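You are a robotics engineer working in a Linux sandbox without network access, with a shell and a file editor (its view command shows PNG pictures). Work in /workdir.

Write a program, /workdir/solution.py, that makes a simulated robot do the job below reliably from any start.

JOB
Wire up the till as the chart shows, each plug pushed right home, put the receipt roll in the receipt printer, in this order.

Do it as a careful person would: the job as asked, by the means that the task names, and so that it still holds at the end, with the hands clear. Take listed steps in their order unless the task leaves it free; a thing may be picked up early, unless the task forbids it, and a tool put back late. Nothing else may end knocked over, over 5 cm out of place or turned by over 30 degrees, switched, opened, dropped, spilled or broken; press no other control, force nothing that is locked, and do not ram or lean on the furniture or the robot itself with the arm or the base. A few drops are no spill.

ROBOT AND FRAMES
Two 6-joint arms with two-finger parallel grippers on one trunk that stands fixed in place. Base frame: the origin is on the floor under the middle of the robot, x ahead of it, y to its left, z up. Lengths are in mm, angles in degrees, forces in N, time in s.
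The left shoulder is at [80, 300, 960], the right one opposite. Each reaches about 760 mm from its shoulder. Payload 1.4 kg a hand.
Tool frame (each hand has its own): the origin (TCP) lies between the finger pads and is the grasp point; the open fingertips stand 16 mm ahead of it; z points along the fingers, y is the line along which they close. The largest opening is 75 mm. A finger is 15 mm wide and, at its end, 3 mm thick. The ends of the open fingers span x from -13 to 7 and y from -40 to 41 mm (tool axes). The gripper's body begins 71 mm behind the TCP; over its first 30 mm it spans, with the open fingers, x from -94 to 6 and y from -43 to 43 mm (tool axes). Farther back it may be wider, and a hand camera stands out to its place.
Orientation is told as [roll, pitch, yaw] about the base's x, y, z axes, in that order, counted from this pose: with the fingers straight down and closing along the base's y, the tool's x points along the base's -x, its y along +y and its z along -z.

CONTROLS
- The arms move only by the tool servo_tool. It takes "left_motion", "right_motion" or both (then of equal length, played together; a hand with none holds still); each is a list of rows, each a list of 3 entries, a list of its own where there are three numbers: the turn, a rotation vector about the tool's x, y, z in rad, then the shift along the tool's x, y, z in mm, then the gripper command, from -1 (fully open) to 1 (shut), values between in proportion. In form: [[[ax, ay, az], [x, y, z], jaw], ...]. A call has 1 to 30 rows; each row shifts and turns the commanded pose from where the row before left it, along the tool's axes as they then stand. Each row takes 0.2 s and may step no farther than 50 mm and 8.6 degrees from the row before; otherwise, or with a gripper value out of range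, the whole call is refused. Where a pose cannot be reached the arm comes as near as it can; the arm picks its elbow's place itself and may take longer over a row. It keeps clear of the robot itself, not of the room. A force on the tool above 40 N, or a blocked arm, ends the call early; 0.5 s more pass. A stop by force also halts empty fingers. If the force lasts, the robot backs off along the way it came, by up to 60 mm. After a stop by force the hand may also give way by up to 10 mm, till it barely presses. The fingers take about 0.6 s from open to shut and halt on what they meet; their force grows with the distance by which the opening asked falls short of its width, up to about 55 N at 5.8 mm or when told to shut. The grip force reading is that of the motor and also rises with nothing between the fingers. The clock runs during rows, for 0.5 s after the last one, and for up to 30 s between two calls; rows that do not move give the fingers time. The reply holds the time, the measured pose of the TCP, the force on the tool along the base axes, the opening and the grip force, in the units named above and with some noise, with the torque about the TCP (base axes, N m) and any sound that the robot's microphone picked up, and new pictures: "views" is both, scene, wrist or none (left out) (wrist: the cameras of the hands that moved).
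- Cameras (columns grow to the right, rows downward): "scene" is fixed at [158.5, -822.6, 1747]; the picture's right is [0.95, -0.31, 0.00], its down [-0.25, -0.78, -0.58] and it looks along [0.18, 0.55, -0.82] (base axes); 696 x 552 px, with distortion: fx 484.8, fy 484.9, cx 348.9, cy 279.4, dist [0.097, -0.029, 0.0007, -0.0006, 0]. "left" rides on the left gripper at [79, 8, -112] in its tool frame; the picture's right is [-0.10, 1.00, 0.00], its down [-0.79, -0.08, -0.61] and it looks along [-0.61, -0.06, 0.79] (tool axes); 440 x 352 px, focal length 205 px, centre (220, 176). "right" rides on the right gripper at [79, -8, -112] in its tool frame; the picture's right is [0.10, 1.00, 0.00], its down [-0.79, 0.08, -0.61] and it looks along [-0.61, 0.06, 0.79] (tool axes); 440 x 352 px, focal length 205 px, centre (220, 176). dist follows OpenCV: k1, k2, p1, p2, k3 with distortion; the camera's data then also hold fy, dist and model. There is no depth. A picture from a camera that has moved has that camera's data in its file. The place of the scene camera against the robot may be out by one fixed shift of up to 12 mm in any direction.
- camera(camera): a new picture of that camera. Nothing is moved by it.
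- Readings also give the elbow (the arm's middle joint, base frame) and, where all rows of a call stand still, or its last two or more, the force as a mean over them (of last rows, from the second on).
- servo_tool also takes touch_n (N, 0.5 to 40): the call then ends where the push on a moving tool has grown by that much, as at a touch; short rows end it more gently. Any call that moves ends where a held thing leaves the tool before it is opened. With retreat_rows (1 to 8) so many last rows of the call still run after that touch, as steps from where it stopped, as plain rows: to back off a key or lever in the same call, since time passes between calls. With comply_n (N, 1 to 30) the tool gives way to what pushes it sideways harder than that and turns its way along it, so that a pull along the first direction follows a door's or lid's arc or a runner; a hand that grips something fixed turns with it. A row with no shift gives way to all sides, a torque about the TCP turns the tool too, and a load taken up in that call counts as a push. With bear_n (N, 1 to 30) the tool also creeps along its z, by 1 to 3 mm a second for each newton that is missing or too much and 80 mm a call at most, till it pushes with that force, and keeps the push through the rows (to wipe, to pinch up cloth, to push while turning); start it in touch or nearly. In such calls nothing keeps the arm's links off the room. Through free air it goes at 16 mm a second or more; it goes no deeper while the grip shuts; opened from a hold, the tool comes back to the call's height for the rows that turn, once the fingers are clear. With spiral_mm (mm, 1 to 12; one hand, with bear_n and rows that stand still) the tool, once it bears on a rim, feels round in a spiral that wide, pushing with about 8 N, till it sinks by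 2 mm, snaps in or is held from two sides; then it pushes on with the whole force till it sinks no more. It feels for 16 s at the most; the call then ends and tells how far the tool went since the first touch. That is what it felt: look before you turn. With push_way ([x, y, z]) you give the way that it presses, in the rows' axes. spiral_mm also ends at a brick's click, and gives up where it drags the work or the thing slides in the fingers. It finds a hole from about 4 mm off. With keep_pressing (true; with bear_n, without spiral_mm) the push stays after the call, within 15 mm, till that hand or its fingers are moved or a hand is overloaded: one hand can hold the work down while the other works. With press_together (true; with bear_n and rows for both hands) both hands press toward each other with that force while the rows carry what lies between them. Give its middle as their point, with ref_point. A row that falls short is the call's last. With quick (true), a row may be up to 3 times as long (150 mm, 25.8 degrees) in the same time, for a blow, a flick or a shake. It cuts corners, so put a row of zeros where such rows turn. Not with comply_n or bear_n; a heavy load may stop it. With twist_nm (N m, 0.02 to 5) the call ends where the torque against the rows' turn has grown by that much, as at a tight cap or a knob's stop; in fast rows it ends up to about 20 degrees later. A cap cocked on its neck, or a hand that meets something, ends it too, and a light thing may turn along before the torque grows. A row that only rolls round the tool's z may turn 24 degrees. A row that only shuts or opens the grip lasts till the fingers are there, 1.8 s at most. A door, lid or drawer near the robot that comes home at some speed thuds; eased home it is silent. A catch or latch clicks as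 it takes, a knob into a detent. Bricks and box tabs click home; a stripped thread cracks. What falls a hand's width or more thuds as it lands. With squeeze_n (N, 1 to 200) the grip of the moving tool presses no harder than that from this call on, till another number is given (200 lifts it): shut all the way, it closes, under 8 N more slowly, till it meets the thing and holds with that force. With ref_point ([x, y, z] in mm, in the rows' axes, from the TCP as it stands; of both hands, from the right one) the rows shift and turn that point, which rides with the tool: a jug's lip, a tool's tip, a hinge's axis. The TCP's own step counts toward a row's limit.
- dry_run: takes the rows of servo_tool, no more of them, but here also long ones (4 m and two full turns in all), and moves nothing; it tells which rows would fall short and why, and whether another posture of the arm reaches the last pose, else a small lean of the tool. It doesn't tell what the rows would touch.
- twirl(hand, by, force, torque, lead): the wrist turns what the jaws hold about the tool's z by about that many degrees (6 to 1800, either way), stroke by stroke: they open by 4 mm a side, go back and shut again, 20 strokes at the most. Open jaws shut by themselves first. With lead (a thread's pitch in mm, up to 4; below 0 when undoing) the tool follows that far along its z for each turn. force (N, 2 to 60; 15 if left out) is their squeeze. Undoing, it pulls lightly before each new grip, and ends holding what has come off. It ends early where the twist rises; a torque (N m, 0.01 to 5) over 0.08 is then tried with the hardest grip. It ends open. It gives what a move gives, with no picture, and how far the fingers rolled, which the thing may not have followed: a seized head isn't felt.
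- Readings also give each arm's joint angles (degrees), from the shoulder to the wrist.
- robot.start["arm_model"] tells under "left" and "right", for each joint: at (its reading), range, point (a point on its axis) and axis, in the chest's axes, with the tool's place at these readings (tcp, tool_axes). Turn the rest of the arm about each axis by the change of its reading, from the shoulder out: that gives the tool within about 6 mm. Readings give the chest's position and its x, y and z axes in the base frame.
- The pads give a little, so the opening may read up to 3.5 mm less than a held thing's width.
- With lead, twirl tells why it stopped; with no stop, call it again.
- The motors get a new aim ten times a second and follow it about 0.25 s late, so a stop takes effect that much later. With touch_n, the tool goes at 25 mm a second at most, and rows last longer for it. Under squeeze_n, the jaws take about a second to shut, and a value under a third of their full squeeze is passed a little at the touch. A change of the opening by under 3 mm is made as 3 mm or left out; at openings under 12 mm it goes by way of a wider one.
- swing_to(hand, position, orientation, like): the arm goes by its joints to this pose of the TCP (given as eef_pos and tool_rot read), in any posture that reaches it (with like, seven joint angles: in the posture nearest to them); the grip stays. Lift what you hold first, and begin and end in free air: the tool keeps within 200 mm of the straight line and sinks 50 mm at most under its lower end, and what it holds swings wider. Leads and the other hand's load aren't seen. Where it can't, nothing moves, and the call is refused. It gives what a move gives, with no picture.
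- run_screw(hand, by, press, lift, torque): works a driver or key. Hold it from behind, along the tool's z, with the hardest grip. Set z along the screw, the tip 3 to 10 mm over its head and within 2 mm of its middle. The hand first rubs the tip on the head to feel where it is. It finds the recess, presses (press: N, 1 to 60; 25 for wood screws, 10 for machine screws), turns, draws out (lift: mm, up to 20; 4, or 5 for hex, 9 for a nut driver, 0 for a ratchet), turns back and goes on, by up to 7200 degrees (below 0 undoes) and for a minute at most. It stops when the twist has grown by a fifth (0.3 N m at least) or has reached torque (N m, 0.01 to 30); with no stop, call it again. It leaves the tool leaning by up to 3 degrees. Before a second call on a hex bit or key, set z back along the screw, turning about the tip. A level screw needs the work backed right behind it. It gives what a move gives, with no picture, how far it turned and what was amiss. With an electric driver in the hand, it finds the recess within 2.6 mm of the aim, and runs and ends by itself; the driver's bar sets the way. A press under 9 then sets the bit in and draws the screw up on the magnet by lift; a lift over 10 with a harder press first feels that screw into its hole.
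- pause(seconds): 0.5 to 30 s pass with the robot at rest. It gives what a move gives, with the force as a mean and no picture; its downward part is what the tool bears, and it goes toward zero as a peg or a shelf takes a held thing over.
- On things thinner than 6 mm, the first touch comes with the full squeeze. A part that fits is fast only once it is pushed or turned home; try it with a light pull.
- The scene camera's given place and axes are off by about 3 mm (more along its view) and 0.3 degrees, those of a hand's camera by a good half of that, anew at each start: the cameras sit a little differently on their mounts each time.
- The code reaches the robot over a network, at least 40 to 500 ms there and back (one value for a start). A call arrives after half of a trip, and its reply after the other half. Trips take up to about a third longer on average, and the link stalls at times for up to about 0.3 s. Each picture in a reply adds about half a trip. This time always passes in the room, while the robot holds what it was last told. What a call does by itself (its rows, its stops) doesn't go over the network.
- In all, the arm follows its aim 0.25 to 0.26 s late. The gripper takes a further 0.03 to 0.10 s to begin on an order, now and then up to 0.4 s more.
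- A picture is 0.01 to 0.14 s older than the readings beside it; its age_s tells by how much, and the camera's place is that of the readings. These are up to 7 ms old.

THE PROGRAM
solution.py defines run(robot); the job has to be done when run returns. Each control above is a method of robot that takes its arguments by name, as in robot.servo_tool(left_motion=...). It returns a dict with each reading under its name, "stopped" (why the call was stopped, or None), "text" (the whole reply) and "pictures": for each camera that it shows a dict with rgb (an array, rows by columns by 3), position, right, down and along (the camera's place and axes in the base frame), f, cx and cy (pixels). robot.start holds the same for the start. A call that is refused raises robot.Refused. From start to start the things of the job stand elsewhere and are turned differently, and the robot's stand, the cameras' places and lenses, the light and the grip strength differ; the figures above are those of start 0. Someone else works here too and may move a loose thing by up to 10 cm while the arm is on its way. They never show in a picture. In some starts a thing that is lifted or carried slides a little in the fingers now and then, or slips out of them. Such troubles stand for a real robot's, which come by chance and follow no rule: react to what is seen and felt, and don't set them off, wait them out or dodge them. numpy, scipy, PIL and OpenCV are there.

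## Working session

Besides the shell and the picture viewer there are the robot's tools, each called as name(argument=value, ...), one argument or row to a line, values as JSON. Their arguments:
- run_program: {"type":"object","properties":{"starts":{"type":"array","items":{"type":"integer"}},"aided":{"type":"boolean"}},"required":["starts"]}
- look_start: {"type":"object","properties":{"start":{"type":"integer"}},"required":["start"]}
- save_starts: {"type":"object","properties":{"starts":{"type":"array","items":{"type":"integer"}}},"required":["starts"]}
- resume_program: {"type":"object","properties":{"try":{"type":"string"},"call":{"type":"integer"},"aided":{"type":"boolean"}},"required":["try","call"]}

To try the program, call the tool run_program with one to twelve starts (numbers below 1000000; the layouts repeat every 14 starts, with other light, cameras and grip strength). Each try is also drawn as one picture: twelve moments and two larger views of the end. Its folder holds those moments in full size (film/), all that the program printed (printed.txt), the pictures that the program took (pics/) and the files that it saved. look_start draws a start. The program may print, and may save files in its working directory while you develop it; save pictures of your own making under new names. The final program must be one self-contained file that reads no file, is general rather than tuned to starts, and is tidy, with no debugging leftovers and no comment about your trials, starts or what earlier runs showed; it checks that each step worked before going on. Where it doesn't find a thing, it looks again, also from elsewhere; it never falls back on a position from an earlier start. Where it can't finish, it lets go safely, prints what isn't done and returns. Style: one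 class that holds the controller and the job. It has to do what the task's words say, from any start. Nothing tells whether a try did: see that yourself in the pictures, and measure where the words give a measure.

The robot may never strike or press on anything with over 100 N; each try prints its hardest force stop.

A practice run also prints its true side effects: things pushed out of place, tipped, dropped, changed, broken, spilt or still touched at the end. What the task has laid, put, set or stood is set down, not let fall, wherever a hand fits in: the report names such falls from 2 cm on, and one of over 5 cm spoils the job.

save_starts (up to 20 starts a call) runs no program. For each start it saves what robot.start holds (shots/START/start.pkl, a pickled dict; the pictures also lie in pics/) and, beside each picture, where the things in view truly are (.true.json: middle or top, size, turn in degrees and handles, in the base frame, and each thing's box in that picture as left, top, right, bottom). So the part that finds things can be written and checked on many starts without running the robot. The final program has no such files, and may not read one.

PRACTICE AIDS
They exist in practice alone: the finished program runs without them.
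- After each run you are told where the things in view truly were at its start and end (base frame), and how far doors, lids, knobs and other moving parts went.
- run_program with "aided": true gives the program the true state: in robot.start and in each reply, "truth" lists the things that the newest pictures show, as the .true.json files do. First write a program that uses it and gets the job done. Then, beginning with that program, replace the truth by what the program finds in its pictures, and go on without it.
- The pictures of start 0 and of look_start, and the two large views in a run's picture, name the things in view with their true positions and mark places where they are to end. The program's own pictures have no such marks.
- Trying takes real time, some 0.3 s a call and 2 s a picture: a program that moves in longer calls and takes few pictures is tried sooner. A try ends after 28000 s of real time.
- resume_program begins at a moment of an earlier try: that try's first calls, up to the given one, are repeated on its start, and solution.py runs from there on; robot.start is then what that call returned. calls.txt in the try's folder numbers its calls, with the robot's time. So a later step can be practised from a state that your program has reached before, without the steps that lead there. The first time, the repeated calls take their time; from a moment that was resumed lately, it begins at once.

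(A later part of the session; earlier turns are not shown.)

```bash
cd /workdir && ls && wc -l src/*.py src_v4/*.py && cat build.sh && cat src/a_model.py
```

```text
__pycache__
build.sh
dev
pics
runs
shots
solution.py
src
src_v1
src_v2
src_v3
src_v4
start0
   278 src/a_model.py
    90 src/b_scene.py
   147 src/c_marks.py
   220 src/d_plugs.py
   410 src/e_core.py
   736 src/f_job.py
   267 src_v4/a_model.py
    90 src_v4/b_scene.py
   147 src_v4/c_marks.py
   220 src_v4/d_plugs.py
   403 src_v4/e_core.py
   704 src_v4/f_job.py
  3712 total
#!/bin/bash
# build.sh [extra dev file]: src/*.py -> dev/main.py ; solution.py = main + dbg + extra ; "final" = main only
cd /workdir; cat src/*.py > dev/main.py
if [ "$1" = final ]; then cp dev/main.py solution.py; else cat dev/main.py dev/dbg.py dev/$1 > solution.py; fi
python -m py_compile solution.py
"""Wire up the till as its chart shows, then put the receipt roll in the printer.

Lengths are in mm. Poses are 4 x 4 matrices, given in the till's frame unless named otherwise:
its origin is on the table under the till's POWER socket, x points into the devices, y to the
left and z up. A plug's own x points along its nose, from the middle of its body.
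"""
from collections import Counter, namedtuple
from contextlib import suppress
from itertools import islice, product
from types import SimpleNamespace

import cv2
import numpy as np
from scipy.linalg import block_diag
from scipy.spatial.transform import Rotation
from scipy.special import ndtr

# ---------------------------------------------------------------- what the things are like

TABLE_HEIGHT, TABLE_FRONT = 740.0, -240.0
LIGHT, DARK = (170, 175, 175), (42, 43, 47)
PAINT = {"white": (225, 225, 220), "yellow": (225, 185, 25), "red": (185, 40, 40),
         "green": (35, 130, 60), "blue": (38, 88, 195)}
HOLE = {"white": (5.5, 5.5), "yellow": (12.8, 8.8), "red": (12.8, 8.8), "green": (13, 5.4), "blue": (13, 5.4)}

# The chart joins the two sockets of each colour. Name: colour, place, shade of the face.
SOCKETS = {
    "till POWER": ("white", np.array([0, -0.4, 103]), LIGHT),
    "till PRINTER": ("yellow", np.array([0, -50.2, 103]), LIGHT),
    "till DRAWER": ("red", np.array([0, -100, 103]), LIGHT),
    "till CARDS": ("green", np.array([0, -149.8, 103]), LIGHT),
    "till SCANNER": ("blue", np.array([0, -199.6, 103]), LIGHT),
    "power supply": ("white", np.array([0, 235, 30]), DARK),
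    "receipt printer": ("yellow", np.array([0, 130, 40]), DARK),
    "cash drawer": ("red", np.array([0, -160, 40]), DARK),
    "card reader": ("green", np.array([0, -305, 40]), LIGHT),
    "scanner": ("blue", np.array([0, -415, 40]), DARK),
}

# Outer boxes of the bolted-down devices: low corner, high corner, shade.
DEVICES = {
    "power supply": ((0, 200, 0), (110, 270, 58), DARK),
    "receipt printer": ((0, 72, 0), (160, 188, 74), DARK),
    "cash drawer": ((0, -240, 0), (330, 40, 80), DARK),
    "till": ((0, -235, 80), (135, 35, 146), LIGHT),
    "card reader": ((0, -342, 0), (125, -266, 68), LIGHT),
    "scanner": ((0, -458, 0), (90, -372, 80), DARK),
    "scanner's head": ((15, -458, 80), (90, -372, 150), DARK),
}
# The screen and the chart, the power supply's switch, the wall, and the table less a skin that fingertips may touch.
BACKGROUND = [((200, -240, 0), (500, 500, 450)), ((5, 270, 15), (40, 303, 45)),
              ((-300, 490, -740), (500, 900, 900)), ((TABLE_FRONT, -900, -99), (500, 490, -5))]

# A plug's body: length, width, height and edge radius; then the length of its nose.
PLUG = {"white": (32, 13, 13, 2.0, 9), "yellow": (32, 16, 14, 2.0, 12), "red": (32, 16, 14, 2.0, 12),
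        "green": (31, 17, 11, 1.5, 8.5), "blue": (31, 17, 11, 1.5, 8.5)}
SLEEVE, LEAD_LENGTH = 11.0, 300.0
ROLL_RADIUS, ROLL_WIDTH = 23.5, 57.0
BAY = np.array([54.0, 130.3, 63.5])  # the middle of a roll that lies in the printer

# ---------------------------------------------------------------- what the hand is like

# Corners of a finger in the tool frame, with y counted outward from its inner face.
FINGER = np.array([(7.5, 0, 14.5), (0, 0, 16.3), (-17, 0, 1), (-45, 0, -40), (-58, 0, -70), (14, 0, -70),
                   (7.5, 3, 14.5), (0, 3, 16.3), (14, 22, -70), (14, 22, -55), (-58, 22, -70)], float)
PAD = np.array([2.0, 0.0, 8.0])  # the middle of the patch with which the fingertips hold a plug
GRIPPER_ROW = 236  # a hand camera's picture shows only the gripper from this row on
FULL_OPENING, WRIST_RADIUS = 75.0, 68.0
CAMERA = (82, 0, -116)  # the middle of the camera's housing
ARMS_APART = 140.0  # the least distance between the middle lines of the two arms
TRUNK = np.array([((-80, -420, 790), (160, 420, 850)), ((-80, -345, 0), (105, 345, 1000))])  # boxes in the base frame

# How far off these may be: the till's first guessed pose; then, for each arm, its joints' zeros,
# its stand and its camera's mount. What is left of a joint's error drifts with posture, or is play.
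ERROR_SPREAD = np.array([25, 25, 1.5, 0.1, 0.1, 5] + 2 * ([3] * 6 + [1.5] * 3 + [1.5] * 3 + [0.25] * 3))
DRIFT, PLAY = 0.25, 0.12

# ---------------------------------------------------------------- geometry

FINGERS_DOWN = np.diag([-1.0, 1.0, -1.0])


def frame(position=(0, 0, 0), axes=np.eye(3)):
    pose = np.eye(4)
    pose[:3, :3], pose[:3, 3] = axes, position
    return pose


def inverse(pose):
    return frame(-pose[:3, 3] @ pose[:3, :3], pose[:3, :3].T)


def carry(pose, points):
    return np.asarray(points) @ pose[:3, :3].T + pose[:3, 3]


def shifted(pose, shift):
    return frame(pose[:3, 3] + shift, pose[:3, :3])


def turn(vector):
    """The rotation matrix of a rotation vector in radians."""
    return cv2.Rodrigues(np.array(vector, float))[0]


def turn_vector(axes):
    return Rotation.from_matrix(axes).as_rotvec()


def euler(roll=0.0, pitch=0.0, yaw=0.0):
    return Rotation.from_euler("xyz", [roll, pitch, yaw], degrees=True).as_matrix()


def heading(pose):
    return np.degrees(np.arctan2(pose[1, 0], pose[0, 0]))


def distance(pose, other):
    return np.linalg.norm(pose[:3, 3] - other[:3, 3])


def nudged(pose, step):
    """The pose shifted by step[:3] and turned about its origin by step[3:] degrees."""
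    return frame(pose[:3, 3] + step[:3], turn(np.radians(step[3:])) @ pose[:3, :3])


def difference(goal, pose):
    """The step that nudges pose onto goal."""
    return np.r_[goal[:3, 3] - pose[:3, 3], np.degrees(turn_vector(goal[:3, :3] @ pose[:3, :3].T))]


def between(start, goal, shift, angle):
    """Evenly spaced poses after start up to goal, at most shift mm and angle degrees apart."""
    step = difference(goal, start)
    count = max(1, int(np.ceil(max(np.linalg.norm(step[:3]) / shift, np.linalg.norm(step[3:]) / angle))))
    return [nudged(start, step * (i + 1) / count) for i in range(count)]


def spread(*deviations):
    """The covariance of independent errors."""
    return np.diag(np.square(deviations, dtype=float))


def lattice(*axes):
    return np.stack(np.meshgrid(*axes, indexing="ij"), -1).astype(float)


def box_distance(points, low, high):
    """Signed distance of the points from a box."""
    outside = np.maximum(np.subtract(low, points), np.subtract(points, high))
    return np.linalg.norm(np.maximum(outside, 0), axis=-1) + np.minimum(outside.max(-1), 0)


def linkage(arm, joints):
    """The tool's pose in the base frame at these joint angles, with each joint's axis and a point on it."""
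    axes, shift, hinges, points = np.eye(3), np.zeros(3), [], []
    for axis, point, angle in zip(arm.axes, arm.points, np.radians(joints - arm.zero)):
        hinges.append(axes @ axis)
        points.append(axes @ point + shift)
        step = turn(axis * angle)
        shift, axes = shift + axes @ (point - step @ point), axes @ step
    return frame(shift, axes) @ arm.tool, np.array(hinges), np.array(points)


def skeleton(arm, joints):
    """The tool's pose, and points along the upper arm, the forearm, the wrist and the hand, in the base frame."""
    tool, _, points = linkage(arm, joints)
    corners = np.vstack([points[1:5], carry(tool, (-43, 0, -100))])
    return tool, np.linspace(corners[:-1], corners[1:], 8, axis=1)


def forward(arm, joints):
    """The tool's pose at these joint angles, and its change with each angle (per degree)."""
    pose, hinges, points = linkage(arm, joints)
    return pose, np.vstack([np.radians(np.cross(hinges, pose[:3, 3] - points)).T, hinges.T])


def solve_joints(arm, goal, joints, limits=(-360, 360)):
    """Joint angles near the given ones for a tool pose in the base frame, and the miss that remains."""
    scale = np.array([1, 1, 1, 3, 3, 3.0])
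    for _ in range(25):
        pose, jacobian = forward(arm, joints)
        miss, jacobian = difference(goal, pose) * scale, jacobian * scale[:, None]
        if np.abs(miss).max() < 0.003:
            break
        step = np.linalg.solve(jacobian.T @ jacobian + 0.01 * np.eye(6), jacobian.T @ miss)
        joints = np.clip(joints + step * min(1, 25 / np.abs(step).max()), *limits)
    return joints, np.linalg.norm(miss)


def hand_axes(yaw=0.0, tilt=0.0, lean=0.0):
    """The hand's axes with its fingers tilted forward, then leant to the left, then turned."""
    return euler(lean, 0, yaw) @ euler(pitch=-tilt) @ FINGERS_DOWN


def finger_corners(opening):
    """The corners of the two fingers in the tool frame."""
    return np.array([(FINGER + [0, opening / 2, 0]) * [1, side, 1] for side in (1, -1)])


def hand_balls(opening):
    """Centres and radii of balls that outline the hand, with its wrist and its camera, in the tool frame."""
    corners = finger_corners(opening)
    edges = [np.linspace(corners[:, a], corners[:, b], 6)
             for a, b in ((2, 3), (3, 4), (0, 5), (6, 9), (7, 10), (1, 2), (8, 10))]
    body = lattice(np.linspace(-94, 10, 9), np.linspace(-46, 46, 3), [-71, -101])
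    rack = lattice(np.linspace(-94, -76, 5), [-30, 0, 30], [-51])
    points = np.vstack([np.reshape(part, (-1, 3)) for part in (edges, body, rack)])
    round_parts = [(-43, 0, -130, 36), (-43, 0, -170, 45), (-43, 0, -235, 48),
                   (*CAMERA, 24), (55, 0, -114, 10), (30, 0, -114, 10)]
    return np.vstack([np.c_[points, np.zeros(len(points))], round_parts])


def roll_of(pose):
    """How far a plug is tipped about its length, from -90 to 90 degrees."""
    return (np.degrees(np.arctan2(pose[2, 1], pose[2, 2])) + 90) % 180 - 90


def on_side(pose):
    return abs(roll_of(pose)) > 55


def girth(kind, pose):
    """How wide and how high a plug or the roll is as it lies at this pose."""
    if kind == "roll":
        return ROLL_WIDTH, 2 * ROLL_RADIUS
    return PLUG[kind][2:0:-1] if on_side(pose) else PLUG[kind][1:3]


def lying(kind, x, y, yaw, roll=0.0):
    """The pose of a plug on the table."""
    axes, (_, width, height, radius, _) = euler(roll, 0, yaw), PLUG[kind]
    return frame((x, y, abs(axes[2, 1:]) @ [width / 2 - radius, height / 2 - radius] + radius), axes)


def is_loose(pose):
    """Whether a plug lies on the table, rather than sits in a socket."""
    return pose[2, 3] < 25


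def grip_pose(kind, pose, grip):
    """The hand's pose for a grip on a plug or the roll at this pose; on the table, the fingertips go right down."""
    axes = euler(yaw=heading(pose)) @ hand_axes(grip.skew, grip.tilt, grip.lean)
    hand = frame(carry(pose, (grip.slide, 0, 0)) - axes @ PAD, axes)
    if kind == "roll" or not is_loose(pose):
        return shifted(hand, [0, 0, grip.lift])
    lowest = carry(hand, finger_corners(girth(kind, pose)[0] + grip.room))[..., 2].min()
    table = max(-0.5, pose[2, 3] - lying(kind, 0, 0, 0, roll_of(pose))[2, 3])
    return shifted(hand, [0, 0, table + grip.lift - lowest])


def clamped(hand, pose):
    """How a thing at this pose sits in the tool frame once the fingers have shut on it; a loose plug lines up."""
    held = inverse(hand) @ pose
    across = held[:3, 1 + abs(held[1, 1:3]).argmax()]
    swing = np.cross(across * np.sign(across[1]), [0, 1, 0]) * is_loose(pose)
    return frame(held[:3, 3] * [1, 0, 1], turn(swing / np.sinc(np.arcsin(np.linalg.norm(swing)) / np.pi)) @ held[:3, :3])


def breadth(kind, held):
    """How far apart the fingers stand on a plug that sits like this in the tool frame."""
    _, width, height, radius, _ = PLUG[kind]
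    return abs(held[1, 1:3]) @ [width - 2 * radius, height - 2 * radius] + 2 * radius


def seated(socket, depth=None, offset=(0, 0), pitch=0.0):
    """The pose of a plug that is home in a socket, or has its nose so deep in it and that far off it in y and z."""
    colour, place, _ = SOCKETS[socket]
    length, _, _, _, nose = PLUG[colour]
    return frame(place + [nose if depth is None else depth, *offset], euler(pitch=pitch)) @ frame((-length / 2 - nose, 0, 0))


def loop_of(colour):
    """The box round a lead that hangs between its two sockets."""
    low, high = sorted(place[1] for paint, place, _ in SOCKETS.values() if paint == colour)
    return np.array([(-45 - 0.45 * np.sqrt(LEAD_LENGTH ** 2 - (high - low) ** 2), low - 35, -20), (0, high + 35, 105)])
```

```bash
cd /workdir && cat src/e_core.py
```

```text
# ---------------------------------------------------------------- the robot and its job

JOINTS = [0, 1, 3, 4, 5, 6]  # the readings that belong to real joints
SLACK = np.array([0.3, 1.05, 0.9, 0.85, 0.7, 0.68])  # degrees a joint trails its aim, through friction
STIFFNESS = np.array([80.0, 80.0, 80.0, 10.0, 10.0, 10.0])  # N m per rad
SPARE = np.array([[6, 6, 22, 6, 6, 6], [6, 6, 10, 6, 6, 6]])  # degrees that a planned posture keeps from the joints' limits
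SIDE_PLAY = 1.5  # mm by which the hand swings on unread when an arm that reaches sideways pushes ahead
NOSE = np.array([-15.0, 0.0, 29.0])  # about where a held plug's nose is in the tool frame
STILL = 4  # rows that let an arm come to rest
AHEAD, DOWN = np.array([1.0, 0, 0]), np.array([0, 0, -1.0])

# The order keeps each low socket free of hanging leads until it has its plug.
ORDER = ["receipt printer", "till PRINTER", "power supply", "till POWER", "cash drawer",
         "till DRAWER", "card reader", "till CARDS", "scanner", "till SCANNER"]
# The pushes that drive a plug home, in N: ever harder, and to one side or another to free it where it binds.
PUSHES = np.array([(8, 0, 0), (15, 0, 0), (21, 0, 0), (25, 0, -2), (28, 0, -4), (29, 0, 3), (30, 3, -1), (31, -3, -1)], float)
PUSHING_ELBOW = 45  # degrees that the elbow has to stay bent for a push
HANGING = 340.0  # the height of the top of a lead whose other end just clears the table
HOME_WITHIN = 1.7  # mm that a plug may seem to stand out when it is right home
PATIENCE = 15  # setbacks at one step before it is given up

# How the hand is turned against a thing, how much wider the fingers stand than it, and where on it they land.
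Grip = namedtuple("Grip", "tilt lean skew room slide lift")

# Ways to hold a plug for a socket, as (tilt, lean, slide). A later group serves where the arm can use none before it:
# steep ones for a socket close to the trunk, leaning ones for a socket far to the side.
HOLDS = [list(product((43, 48.5, 35), [0], (-3, -7, -10, 1))),
         list(product((27, 20, 14), [0], (-7, -10, -13))),
         list(product((48.5, 55), (30, -30), (-3, -7)))]


class Setback(Exception):
    """A step did not work."""


def is_plain(grip):
    return abs(grip.lean) < 5


def fellow(socket):
    """The socket at the other end of this one's lead."""
    return next(name for name in SOCKETS if name != socket and SOCKETS[name][0] == SOCKETS[socket][0])


def tool_reading(reply, name):
    return frame(reply[name + "_eef_pos"], euler(*reply[name + "_tool_rot"]) @ FINGERS_DOWN)


class TillJob:
    def __init__(self, robot):
        self.robot, self.reply, self.in_doubt = robot, robot.start, False
        self.arms = [self.make_arm(name, first) for name, first in (("left", 6), ("right", 21))]
        self.take(robot.start)
        for arm in self.arms:
            arm.aim = arm.rest = arm.joints
        self.rough = self.till = np.eye(4)  # the till in the base frame: first guess and best estimate
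        self.errors, self.fixes, self.fit = np.zeros(len(ERROR_SPREAD)), [], None
        self.plugs, self.roll, self.roll_loaded = [], None, False
        self.setbacks, self.boldness, self.dice = Counter(), 0, np.random.default_rng(0)
        self.litter = {colour: np.zeros(TABLE_GRID.shape[:2], np.float32) for colour in PAINT}
        self.litter["edge"] = (TABLE_GRID[..., 0] < TABLE_FRONT + 2).astype(np.float32)  # a finger would catch on it

    def make_arm(self, name, first):
        start = self.robot.start
        model, chest = start["arm_model"][name], np.array(start["chest position"])
        axes, limits = np.array(model["axis"])[JOINTS], np.array(model["range"])[JOINTS].T
        limits[0, 2] = max(limits[0, 2], 10)  # the elbow is never quite stretched
        arm = SimpleNamespace(
            name=name, side=1 if name == "left" else -1, axes=axes / np.linalg.norm(axes, axis=1)[:, None],
            points=np.array(model["point"])[JOINTS] + chest, zero=np.array(model["at"])[JOINTS],
            limits=limits, tool=frame(model["tcp"] + chest, Rotation.from_matrix(np.transpose(model["tool_axes"])).as_matrix()),
            joints=np.array(start[name + "_joint angles"])[JOINTS],
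            errors=slice(first, first + 15), travel=0.0, opening=FULL_OPENING, width=FULL_OPENING, held=None,
            table=np.array([-0.2, 0.15]), ready=False, parked=False)
        arm.mount = inverse(tool_reading(start, name)) @ make_view(start["pictures"][name]).pose
        return arm

    def other(self, arm):
        return self.arms[arm is self.arms[0]]

    # ------------------------------------------------------------ where the hands truly are

    def model(self, arm, joints, drift=0):
        """The hand's and its camera's pose, and how the camera's changes with the errors and the joints."""
        offsets, stand, mount = np.split(self.errors[arm.errors], [6, 9])
        tool, jacobian = forward(arm, joints + offsets + drift)
        hand = inverse(self.till) @ shifted(tool, stand)
        camera = hand @ nudged(arm.mount, mount)

        def at_camera(axes, pivot):
            change = np.kron(np.eye(2), axes)
            change[:3, 3:] = np.radians(np.cross(axes.T, camera[:3, 3] - pivot)).T
            return change

        by_joints = at_camera(self.till[:3, :3].T, hand[:3, 3]) @ jacobian
        by_errors = np.zeros((6, len(self.errors)))
        by_errors[:, :6] = -at_camera(self.till[:3, :3].T, 0)
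        by_errors[:, arm.errors] = np.hstack([by_joints, -by_errors[:, :3], np.kron(np.eye(2), hand[:3, :3])])
        return hand, camera, by_errors, by_joints

    def likeness(self, arm, joints, travel):
        """Covariance of the joints' leftover error in this posture with that at each fix."""
        apart = np.linalg.norm([fix.joints - joints for fix in self.fixes], axis=1)
        since = np.abs([fix.travel - travel for fix in self.fixes])
        return ([fix.arm is arm for fix in self.fixes]
                * (DRIFT ** 2 * np.exp(-(apart / 50) ** 2 / 2) + PLAY ** 2 * np.exp(-since / 15)))

    def calibrate(self):
        """Fit the till's place and the arms' errors to all camera poses measured so far."""
        self.fixes = self.fixes[-120:]
        likeness = np.kron([self.likeness(fix.arm, fix.joints, fix.travel) for fix in self.fixes], np.ones((6, 6)))
        for _ in range(3 if len(self.fixes) < 12 else 1):
            _, cameras, by_errors, by_joints = zip(*(self.model(fix.arm, fix.joints) for fix in self.fixes))
            misses = np.concatenate([difference(fix.pose, camera) for fix, camera in zip(self.fixes, cameras)])
            by_errors, by_joints = np.vstack(by_errors), np.vstack(by_joints)
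            trust = np.linalg.inv((by_errors * ERROR_SPREAD ** 2) @ by_errors.T + likeness * (by_joints @ by_joints.T)
                                  + block_diag(*(fix.noise for fix in self.fixes)))
            weights = trust @ (misses + by_errors @ self.errors)
            self.errors = ERROR_SPREAD ** 2 * (weights @ by_errors)
            self.till = nudged(self.rough, self.errors[:6])
        self.fit = SimpleNamespace(by_errors=by_errors, by_joints=by_joints, trust=trust, weights=weights)

    def drift(self, arm, joints):
        if not self.fixes:
            return np.zeros(6)
        travel = arm.travel + np.linalg.norm(joints - arm.joints)
        return np.repeat(self.likeness(arm, joints, travel), 6) * self.fit.weights @ self.fit.by_joints

    def hand(self, arm, joints=None):
        joints = arm.joints if joints is None else joints
        return self.model(arm, joints, self.drift(arm, joints))[0]

    def joints_for(self, arm, pose, near=None, spare=SPARE):
        """The joint readings at which the hand is truly at this pose, or None if it is out of reach."""
        offsets, stand, _ = np.split(self.errors[arm.errors], [6, 9])
        goal, (low, high) = shifted(self.till @ pose, -stand), arm.limits + np.multiply([[1], [-1]], spare)
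        if near is None:
            wrist = carry(goal, [-43, 0, -240]) - arm.points[0]
            near = np.clip([-arm.side * np.degrees(np.arctan2(wrist[1], wrist[0])), 25, 90, 30, 90, 0] - offsets, low, high)
        joints, miss = solve_joints(arm, goal, near + offsets, offsets + [np.minimum(low, near - 1), np.maximum(high, near + 1)])
        return None if miss > 0.5 else joints - offsets - self.drift(arm, joints - offsets)

    def look(self, arm):
        """Take a picture with a hand's camera; the sockets in it improve the calibration."""
        self.drive(arm, [], still=1, views="wrist")
        view = make_view(self.reply["pictures"][arm.name])
        view.hand, view.pose, by_errors, by_joints = self.model(arm, arm.joints, self.drift(arm, arm.joints))
        view.table = arm.table
        if arm.held:
            self.sight_held(view, arm.held)
        self.mask_gripper(view, arm)
        unmarked = view.free.copy()
        for thing in filter(None, self.plugs + [self.roll]):
            pose = view.pose @ thing.in_camera if thing is arm.held else thing.pose
            if carry(inverse(view.pose), pose[:3, 3])[2] > 60:
                for part in parts_of(thing.kind):
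                    cover(view.free, project(view, carry(pose, part)), 1 if thing is arm.held else 2)
        covariance = ((by_errors * ERROR_SPREAD ** 2) @ by_errors.T + (DRIFT ** 2 + PLAY ** 2) * by_joints @ by_joints.T
                      + spread(0.3, 0.3, 0.3, 0.1, 0.1, 0.1))
        if self.fixes:
            shared = ((by_errors * ERROR_SPREAD ** 2) @ self.fit.by_errors.T
                      + by_joints @ self.fit.by_joints.T * np.repeat(self.likeness(arm, arm.joints, arm.travel), 6))
            covariance -= shared @ self.fit.trust @ shared.T
        view.marks, pose, noise = track(view, covariance)
        if view.marks:
            self.fixes.append(SimpleNamespace(arm=arm, joints=arm.joints, travel=arm.travel, pose=pose, noise=noise))
            self.calibrate()
            view.hand, view.pose, _, _ = self.model(arm, arm.joints, self.drift(arm, arm.joints))
        view.free, view.mount = unmarked, inverse(view.hand) @ view.pose
        hue = table_hue(view)
        view.table = arm.table = arm.table if hue is None else hue
        return view

    @staticmethod
    def sight_held(view, thing):
        """Measure how a thing sits in the fingers, as the median of its last three sightings."""
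        view.free[GRIPPER_ROW:] = 0
        loose = spread(4, 2, 4, 0.5, 0.5, 0.5) if thing.kind == "roll" else spread(1, 3, 3, 0.5, 5, 0.5)
        gripped = view.pose @ thing.gripped
        fit = best_fit(fit_outline(view, gripped @ frame(shift), thing.kind, loose, (6, 3, 2, 1.5), TINT_AT_SOCKETS)
                       for shift in ((0, 0, 0), (0, -3, 0), (0, 3, 0), (0, 0, -4), (0, 0, 4)))
        if fit.share > 0.4:
            thing.sightings.append(difference(inverse(gripped) @ fit.pose, np.eye(4)))
        if thing.sightings:
            thing.in_camera = thing.gripped @ nudged(np.eye(4), np.median(thing.sightings[-3:], 0))

    @staticmethod
    def mask_gripper(view, arm):
        """Mask the fingers; a thing between them tells more closely where they are."""
        view.free[GRIPPER_ROW:] = 0
        middle, margin = ((arm.mount @ arm.held.in_camera)[1, 3], 2) if arm.held else (0, 5)
        for finger in finger_corners(arm.width):
            cover(view.free, project(view, finger + [0, middle, 0], arm.mount), margin)

    def in_hand(self, arm):
        """The pose of the held thing in the tool frame."""
        return nudged(arm.mount, self.errors[arm.errors][9:]) @ arm.held.in_camera

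    # ------------------------------------------------------------ moving

    def take(self, reply):
        """Note the readings of a reply."""
        self.reply = reply
        self.in_doubt |= "heard: pop" in reply["text"]
        for arm in self.arms:
            rounded = np.array(reply[arm.name + "_joint angles"])[JOINTS]
            joints = solve_joints(arm, tool_reading(reply, arm.name), rounded)[0]
            arm.travel += max(0.0, np.linalg.norm(joints - arm.joints) - 0.15)
            arm.joints, arm.width = joints, reply[arm.name + "_width"]

    def drive(self, arm, aims, still=STILL, **options):
        """Lead the joints' aims through these values; False if the robot stopped on the way."""
        jaw, rows, aims = 1 - 2 * arm.opening / FULL_OPENING, [], list(aims) or [arm.aim]
        pose = forward(arm, arm.aim)[0]
        for aim in aims + aims[-1:] * (still - 1):
            for step in between(pose, forward(arm, aim)[0], 45, 8):
                move, pose = inverse(pose) @ step, step
                rows.append([turn_vector(move[:3, :3]).tolist(), move[:3, 3].tolist(), jaw])
        arm.aim = aims[-1]
        for first in range(0, len(rows), 30):
            try:
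                self.take(self.robot.servo_tool(**{arm.name + "_motion": rows[first:first + 30]}, **options))
            except self.robot.Refused as refusal:
                arm.aim = arm.joints
                raise Setback(f"a move was refused ({refusal})") from refusal
            if self.reply["stopped"] or "commanded pose" in self.reply["text"] or "out of reach" in self.reply["text"]:
                self.restart_aim(arm)
                break
        if arm.held and arm.width < arm.held.width - 4:
            raise Setback(f"the {arm.held.kind} slipped out of the fingers")
        return arm.aim is aims[-1]

    def restart_aim(self, arm):
        """After a call that ended early, make the arm's aim the pose where it stands."""
        ending = self.reply
        if "commanded pose" not in ending["text"]:
            with suppress(self.robot.Refused):
                self.take(self.robot.swing_to(hand=arm.name, position=ending[arm.name + "_eef_pos"],
                                              orientation=ending[arm.name + "_tool_rot"], like=ending[arm.name + "_joint angles"]))
        arm.aim, self.reply = arm.joints, ending

    def follow(self, arm, poses, pace=30.0):
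        """Move the hand through these poses at pace mm a row, leading each joint by its slack.

        Where a joint lands short, its aim is taken to lie a little short too."""
        pose, joints, lead, aims = self.hand(arm), arm.joints, np.clip(arm.aim - arm.joints, -SLACK, SLACK), []
        for goal in poses:
            for pose in between(pose, goal, pace, pace / 5):
                following = self.joints_for(arm, pose, joints, 1)
                if following is None or np.abs(following - joints).max() > 30:
                    raise Setback("a pose is out of reach")
                change, joints = following - joints, following
                lead = np.where(abs(change) > 0.03, np.sign(change) * SLACK, lead)
                aims.append(joints + lead)
        if not self.drive(arm, aims):
            raise Setback(f"the arm was stopped ({self.reply['stopped'] or 'out of reach'})")
        arm.aim = arm.aim - 0.3 * np.clip(joints - arm.joints, -2, 2) * (abs(change) > 0.2)

    def joint_step(self, arm, joints, step):
        """The change of the joints that nudges the hand by a small step."""
        jacobian = forward(arm, joints)[1]
        step = np.kron(np.eye(2), self.till[:3, :3]) @ step
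        return np.linalg.solve(jacobian.T @ jacobian + 1e-3 * np.eye(6), jacobian.T @ step)

    def give(self, arm, joints, force):
        """How far each joint's aim has to lead for a force on a plug's nose in the fingers."""
        tool, jacobian = forward(arm, joints)
        force = self.till[:3, :3] @ force
        load = np.r_[np.degrees(force), np.cross(tool[:3, :3] @ NOSE, force)]
        return np.degrees(load @ jacobian / 1000 / STIFFNESS)

    def stance(self, arm, goal, way):
        """The joints at a goal, and their change for each mm along way."""
        joints = self.joints_for(arm, goal, arm.joints, 1)
        if joints is None:
            raise Setback("a pose is out of reach")
        return joints, self.joint_step(arm, joints, np.r_[way, 0, 0, 0])

    def settle(self, arm, goal, way, within, tries, beyond=0.0, force=0.0):
        """Run up to a pose along way, again and again, until the hand lands within so many mm of it.

        Every joint arrives from the same side each time. With beyond, the run is aimed so much farther,
        to end in touch, and then leans on with the force; only the miss across the way counts."""
        for _ in range(tries):
            joints, advance = self.stance(arm, shifted(goal, way * beyond), way)
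            lead, back = np.copysign(SLACK, advance), np.copysign(np.maximum(abs(advance) * (7 + 1.5 * beyond), 0.2), advance)
            aims = [joints - back - 1.3 * lead] * 2 + [joints - back + 0.3 * lead]
            aims += [joints + lead - back * share for share in (0.75, 0.5, 0.25, 0, 0)]
            aims += [aims[-1] + self.give(arm, joints, share * force * way) for share in (0.5, 1) if force]
            if not self.drive(arm, aims):
                raise Setback(f"the arm was stopped ({self.reply['stopped'] or 'out of reach'})")
            miss = difference(goal, self.hand(arm))
            if beyond:
                miss = np.r_[miss[:3] - way * (miss[:3] @ way), 0, 0, 0]
            arm.aim = arm.aim - 0.5 * np.clip(self.joint_step(arm, joints, miss), -2, 2)
            if np.linalg.norm(miss) < within:
                return

    def press(self, arm, goal, force):
        """Push toward a pose with a pulse of this force, keeping the soft wrist straight."""
        size = np.linalg.norm(force)
        joints, advance = self.stance(arm, goal, force / size)
        ramp = np.r_[min(2.5, size / 4):size:4.5] / size
        shares = np.r_[ramp, 1, 1, 1, ramp[::-1]]
        self.drive(arm, joints + np.copysign(SLACK, advance) + np.outer(shares, self.give(arm, joints, force)))

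    def set_jaws(self, arm, opening, **options):
        """Open or shut the fingers; a stop by force halts them, and then they are told again."""
        arm.opening = opening
        for _ in range(3):
            if self.drive(arm, [], still=6, **options):
                return

    # ------------------------------------------------------------ finding a way

    def obstacles(self, arm):
        """Boxes round what this arm's hand has to keep clear of."""
        boxes = [box[:2] for box in DEVICES.values()] + BACKGROUND
        boxes += [SOCKETS[plug.socket][1] + np.array([(-42, -9, -7), (0, 9, 7)]) for plug in self.plugs if plug.socket]
        other = self.other(arm)
        bodies = [(carry(self.hand(other, other.rest), hand_balls(20)[:, :3]), 40)]
        if self.roll and self.roll is not arm.held:
            bodies.append((carry(self.roll.pose, parts_of("roll")[0]), 1))
        return np.array(boxes + [(points.min(0) - margin, points.max(0) + margin) for points, margin in bodies])

    def clearances(self, arm, poses, opening, load=np.zeros((0, 3)), boxes=None):
        """The distance of the hand and its load from the obstacles, at each of these poses."""
        balls = np.vstack([hand_balls(opening), np.c_[load, np.zeros(len(load))]])
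        boxes = self.obstacles(arm) if boxes is None else boxes
        return np.array([(box_distance(carry(pose, balls[:, :3])[:, None], boxes[:, 0], boxes[:, 1]) - balls[:, 3:]).min()
                         for pose in poses])

    def reaches(self, arm, poses, joints=None, margin=25.0):
        """Whether the arm can pass through these poses, without a jump of its joints and with its links clear."""
        lows, highs = np.transpose([box[:2] for box in DEVICES.values()], (1, 0, 2))
        other = self.other(arm)
        resting = skeleton(other, other.rest)[1].reshape(-1, 1, 1, 3)
        for pose in poses:
            before, joints = joints, self.joints_for(arm, pose, joints)
            if joints is None or (before is not None and np.abs(joints - before).max() > 30):
                return False
            tool, links = skeleton(arm, joints)
            if (box_distance(carry(pose @ inverse(tool), links[2])[:, None], lows, highs).min() < WRIST_RADIUS
                    or box_distance(carry(tool, CAMERA), TRUNK[:, 0], TRUNK[:, 1]).min() < 32 + margin / 8
                    or np.linalg.norm(links - resting, axis=-1).min() < ARMS_APART + margin):
                return False
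        return True

    def crossings(self, arm, start, goal):
        """Ways from one pose to another: straight, by way of an easy posture, and as the joints would go."""
        middle = (start[:3, 3] + goal[:3, 3]) / 2
        ways = [[start, goal], [start, frame(middle, hand_axes(self.bearing(arm, middle), 25)), goal]]
        ends = [self.joints_for(arm, start, arm.joints), self.joints_for(arm, goal)]
        if ends[0] is not None and ends[1] is not None:
            ways.append([start, *(self.hand(arm, joints) for joints in np.linspace(*ends, 7)[1:-1]), goal])
        return ways

    def travel(self, arm, goal, height=150.0, pull=(0, 0, 0)):
        """Take the hand to a pose by a short free way that crosses at about this height or more.

        pull shifts the top of the first rise, so that a lead in the hand stays slack."""
        start, opening = self.hand(arm), max(arm.width, arm.opening)
        load = carry(self.in_hand(arm), np.vstack(parts_of(arm.held.kind))) if arm.held else np.zeros((0, 3))
        ends = self.clearances(arm, [start, goal], opening, load)
        ways = []
        for rise, back, share in product((0, 45, 90, -25), (1000, -70, -130), (1, 0)[:1 + np.any(pull)]):
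            up, over = (shifted(pose, [min(0, back - pose[0, 3]), 0, max(0, height + rise - pose[2, 3])])
                        for pose in (shifted(start, np.multiply(pull, share)), goal))
            for crossing in self.crossings(arm, up, over):
                stops = [start, *crossing, goal]
                way = [pose for a, b in zip(stops, stops[1:]) for pose in between(a, b, 30, 6)]
                ways.append((len(way) + 10 * (1 - share) + 25 * (rise < 0) + 8 * (len(crossing) > 3), way))
        boxes, rated = self.obstacles(arm), []
        for length, way in sorted(ways, key=lambda item: item[0]):
            if rated and length > min(rated)[0]:
                break
            apart = np.linalg.norm([[pose[:3, 3] - end[:3, 3] for end in (start, goal)] for pose in way], axis=2)
            wanted = np.minimum((ends - 2 + 0.1 * apart).min(1), 18)
            lack = (wanted - self.clearances(arm, way, opening, load, boxes)).max()
            if lack < 10 and self.reaches(arm, way, arm.joints, 0):
                rated.append((length + 4 * max(lack, 0), len(rated), way))
        if not rated:
            if start[2, 3] < 230 and not arm.held:
                self.follow(arm, [shifted(start, [-15, 0, 40])], 12)
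            raise Setback("there is no free way")
        arm.parked = False
        self.follow(arm, min(rated)[2])

    def bearing(self, arm, point):
        """The direction of a point from the arm's shoulder."""
        way = point - carry(inverse(self.till), arm.points[0])
        return np.degrees(np.arctan2(way[1], way[0]))

    def park(self, arm):
        """Draw an arm back to its own side."""
        for out in (580, 460, 380, 320, 260):
            pose = inverse(self.till) @ frame((280, arm.side * out, TABLE_HEIGHT + 200), FINGERS_DOWN)
            joints = self.joints_for(arm, pose)
            if not arm.parked and joints is not None and self.clearances(arm, [pose], 20)[0] > 20:
                self.travel(arm, pose, 170)
                arm.parked, arm.rest = True, joints

    def turn_to(self, arm):
        """Make room for this arm to work; if the other cannot go back, keep clear of it where it is."""
        other = self.other(arm)
        try:
            self.park(other)
        except Setback:
            other.rest = other.joints
```

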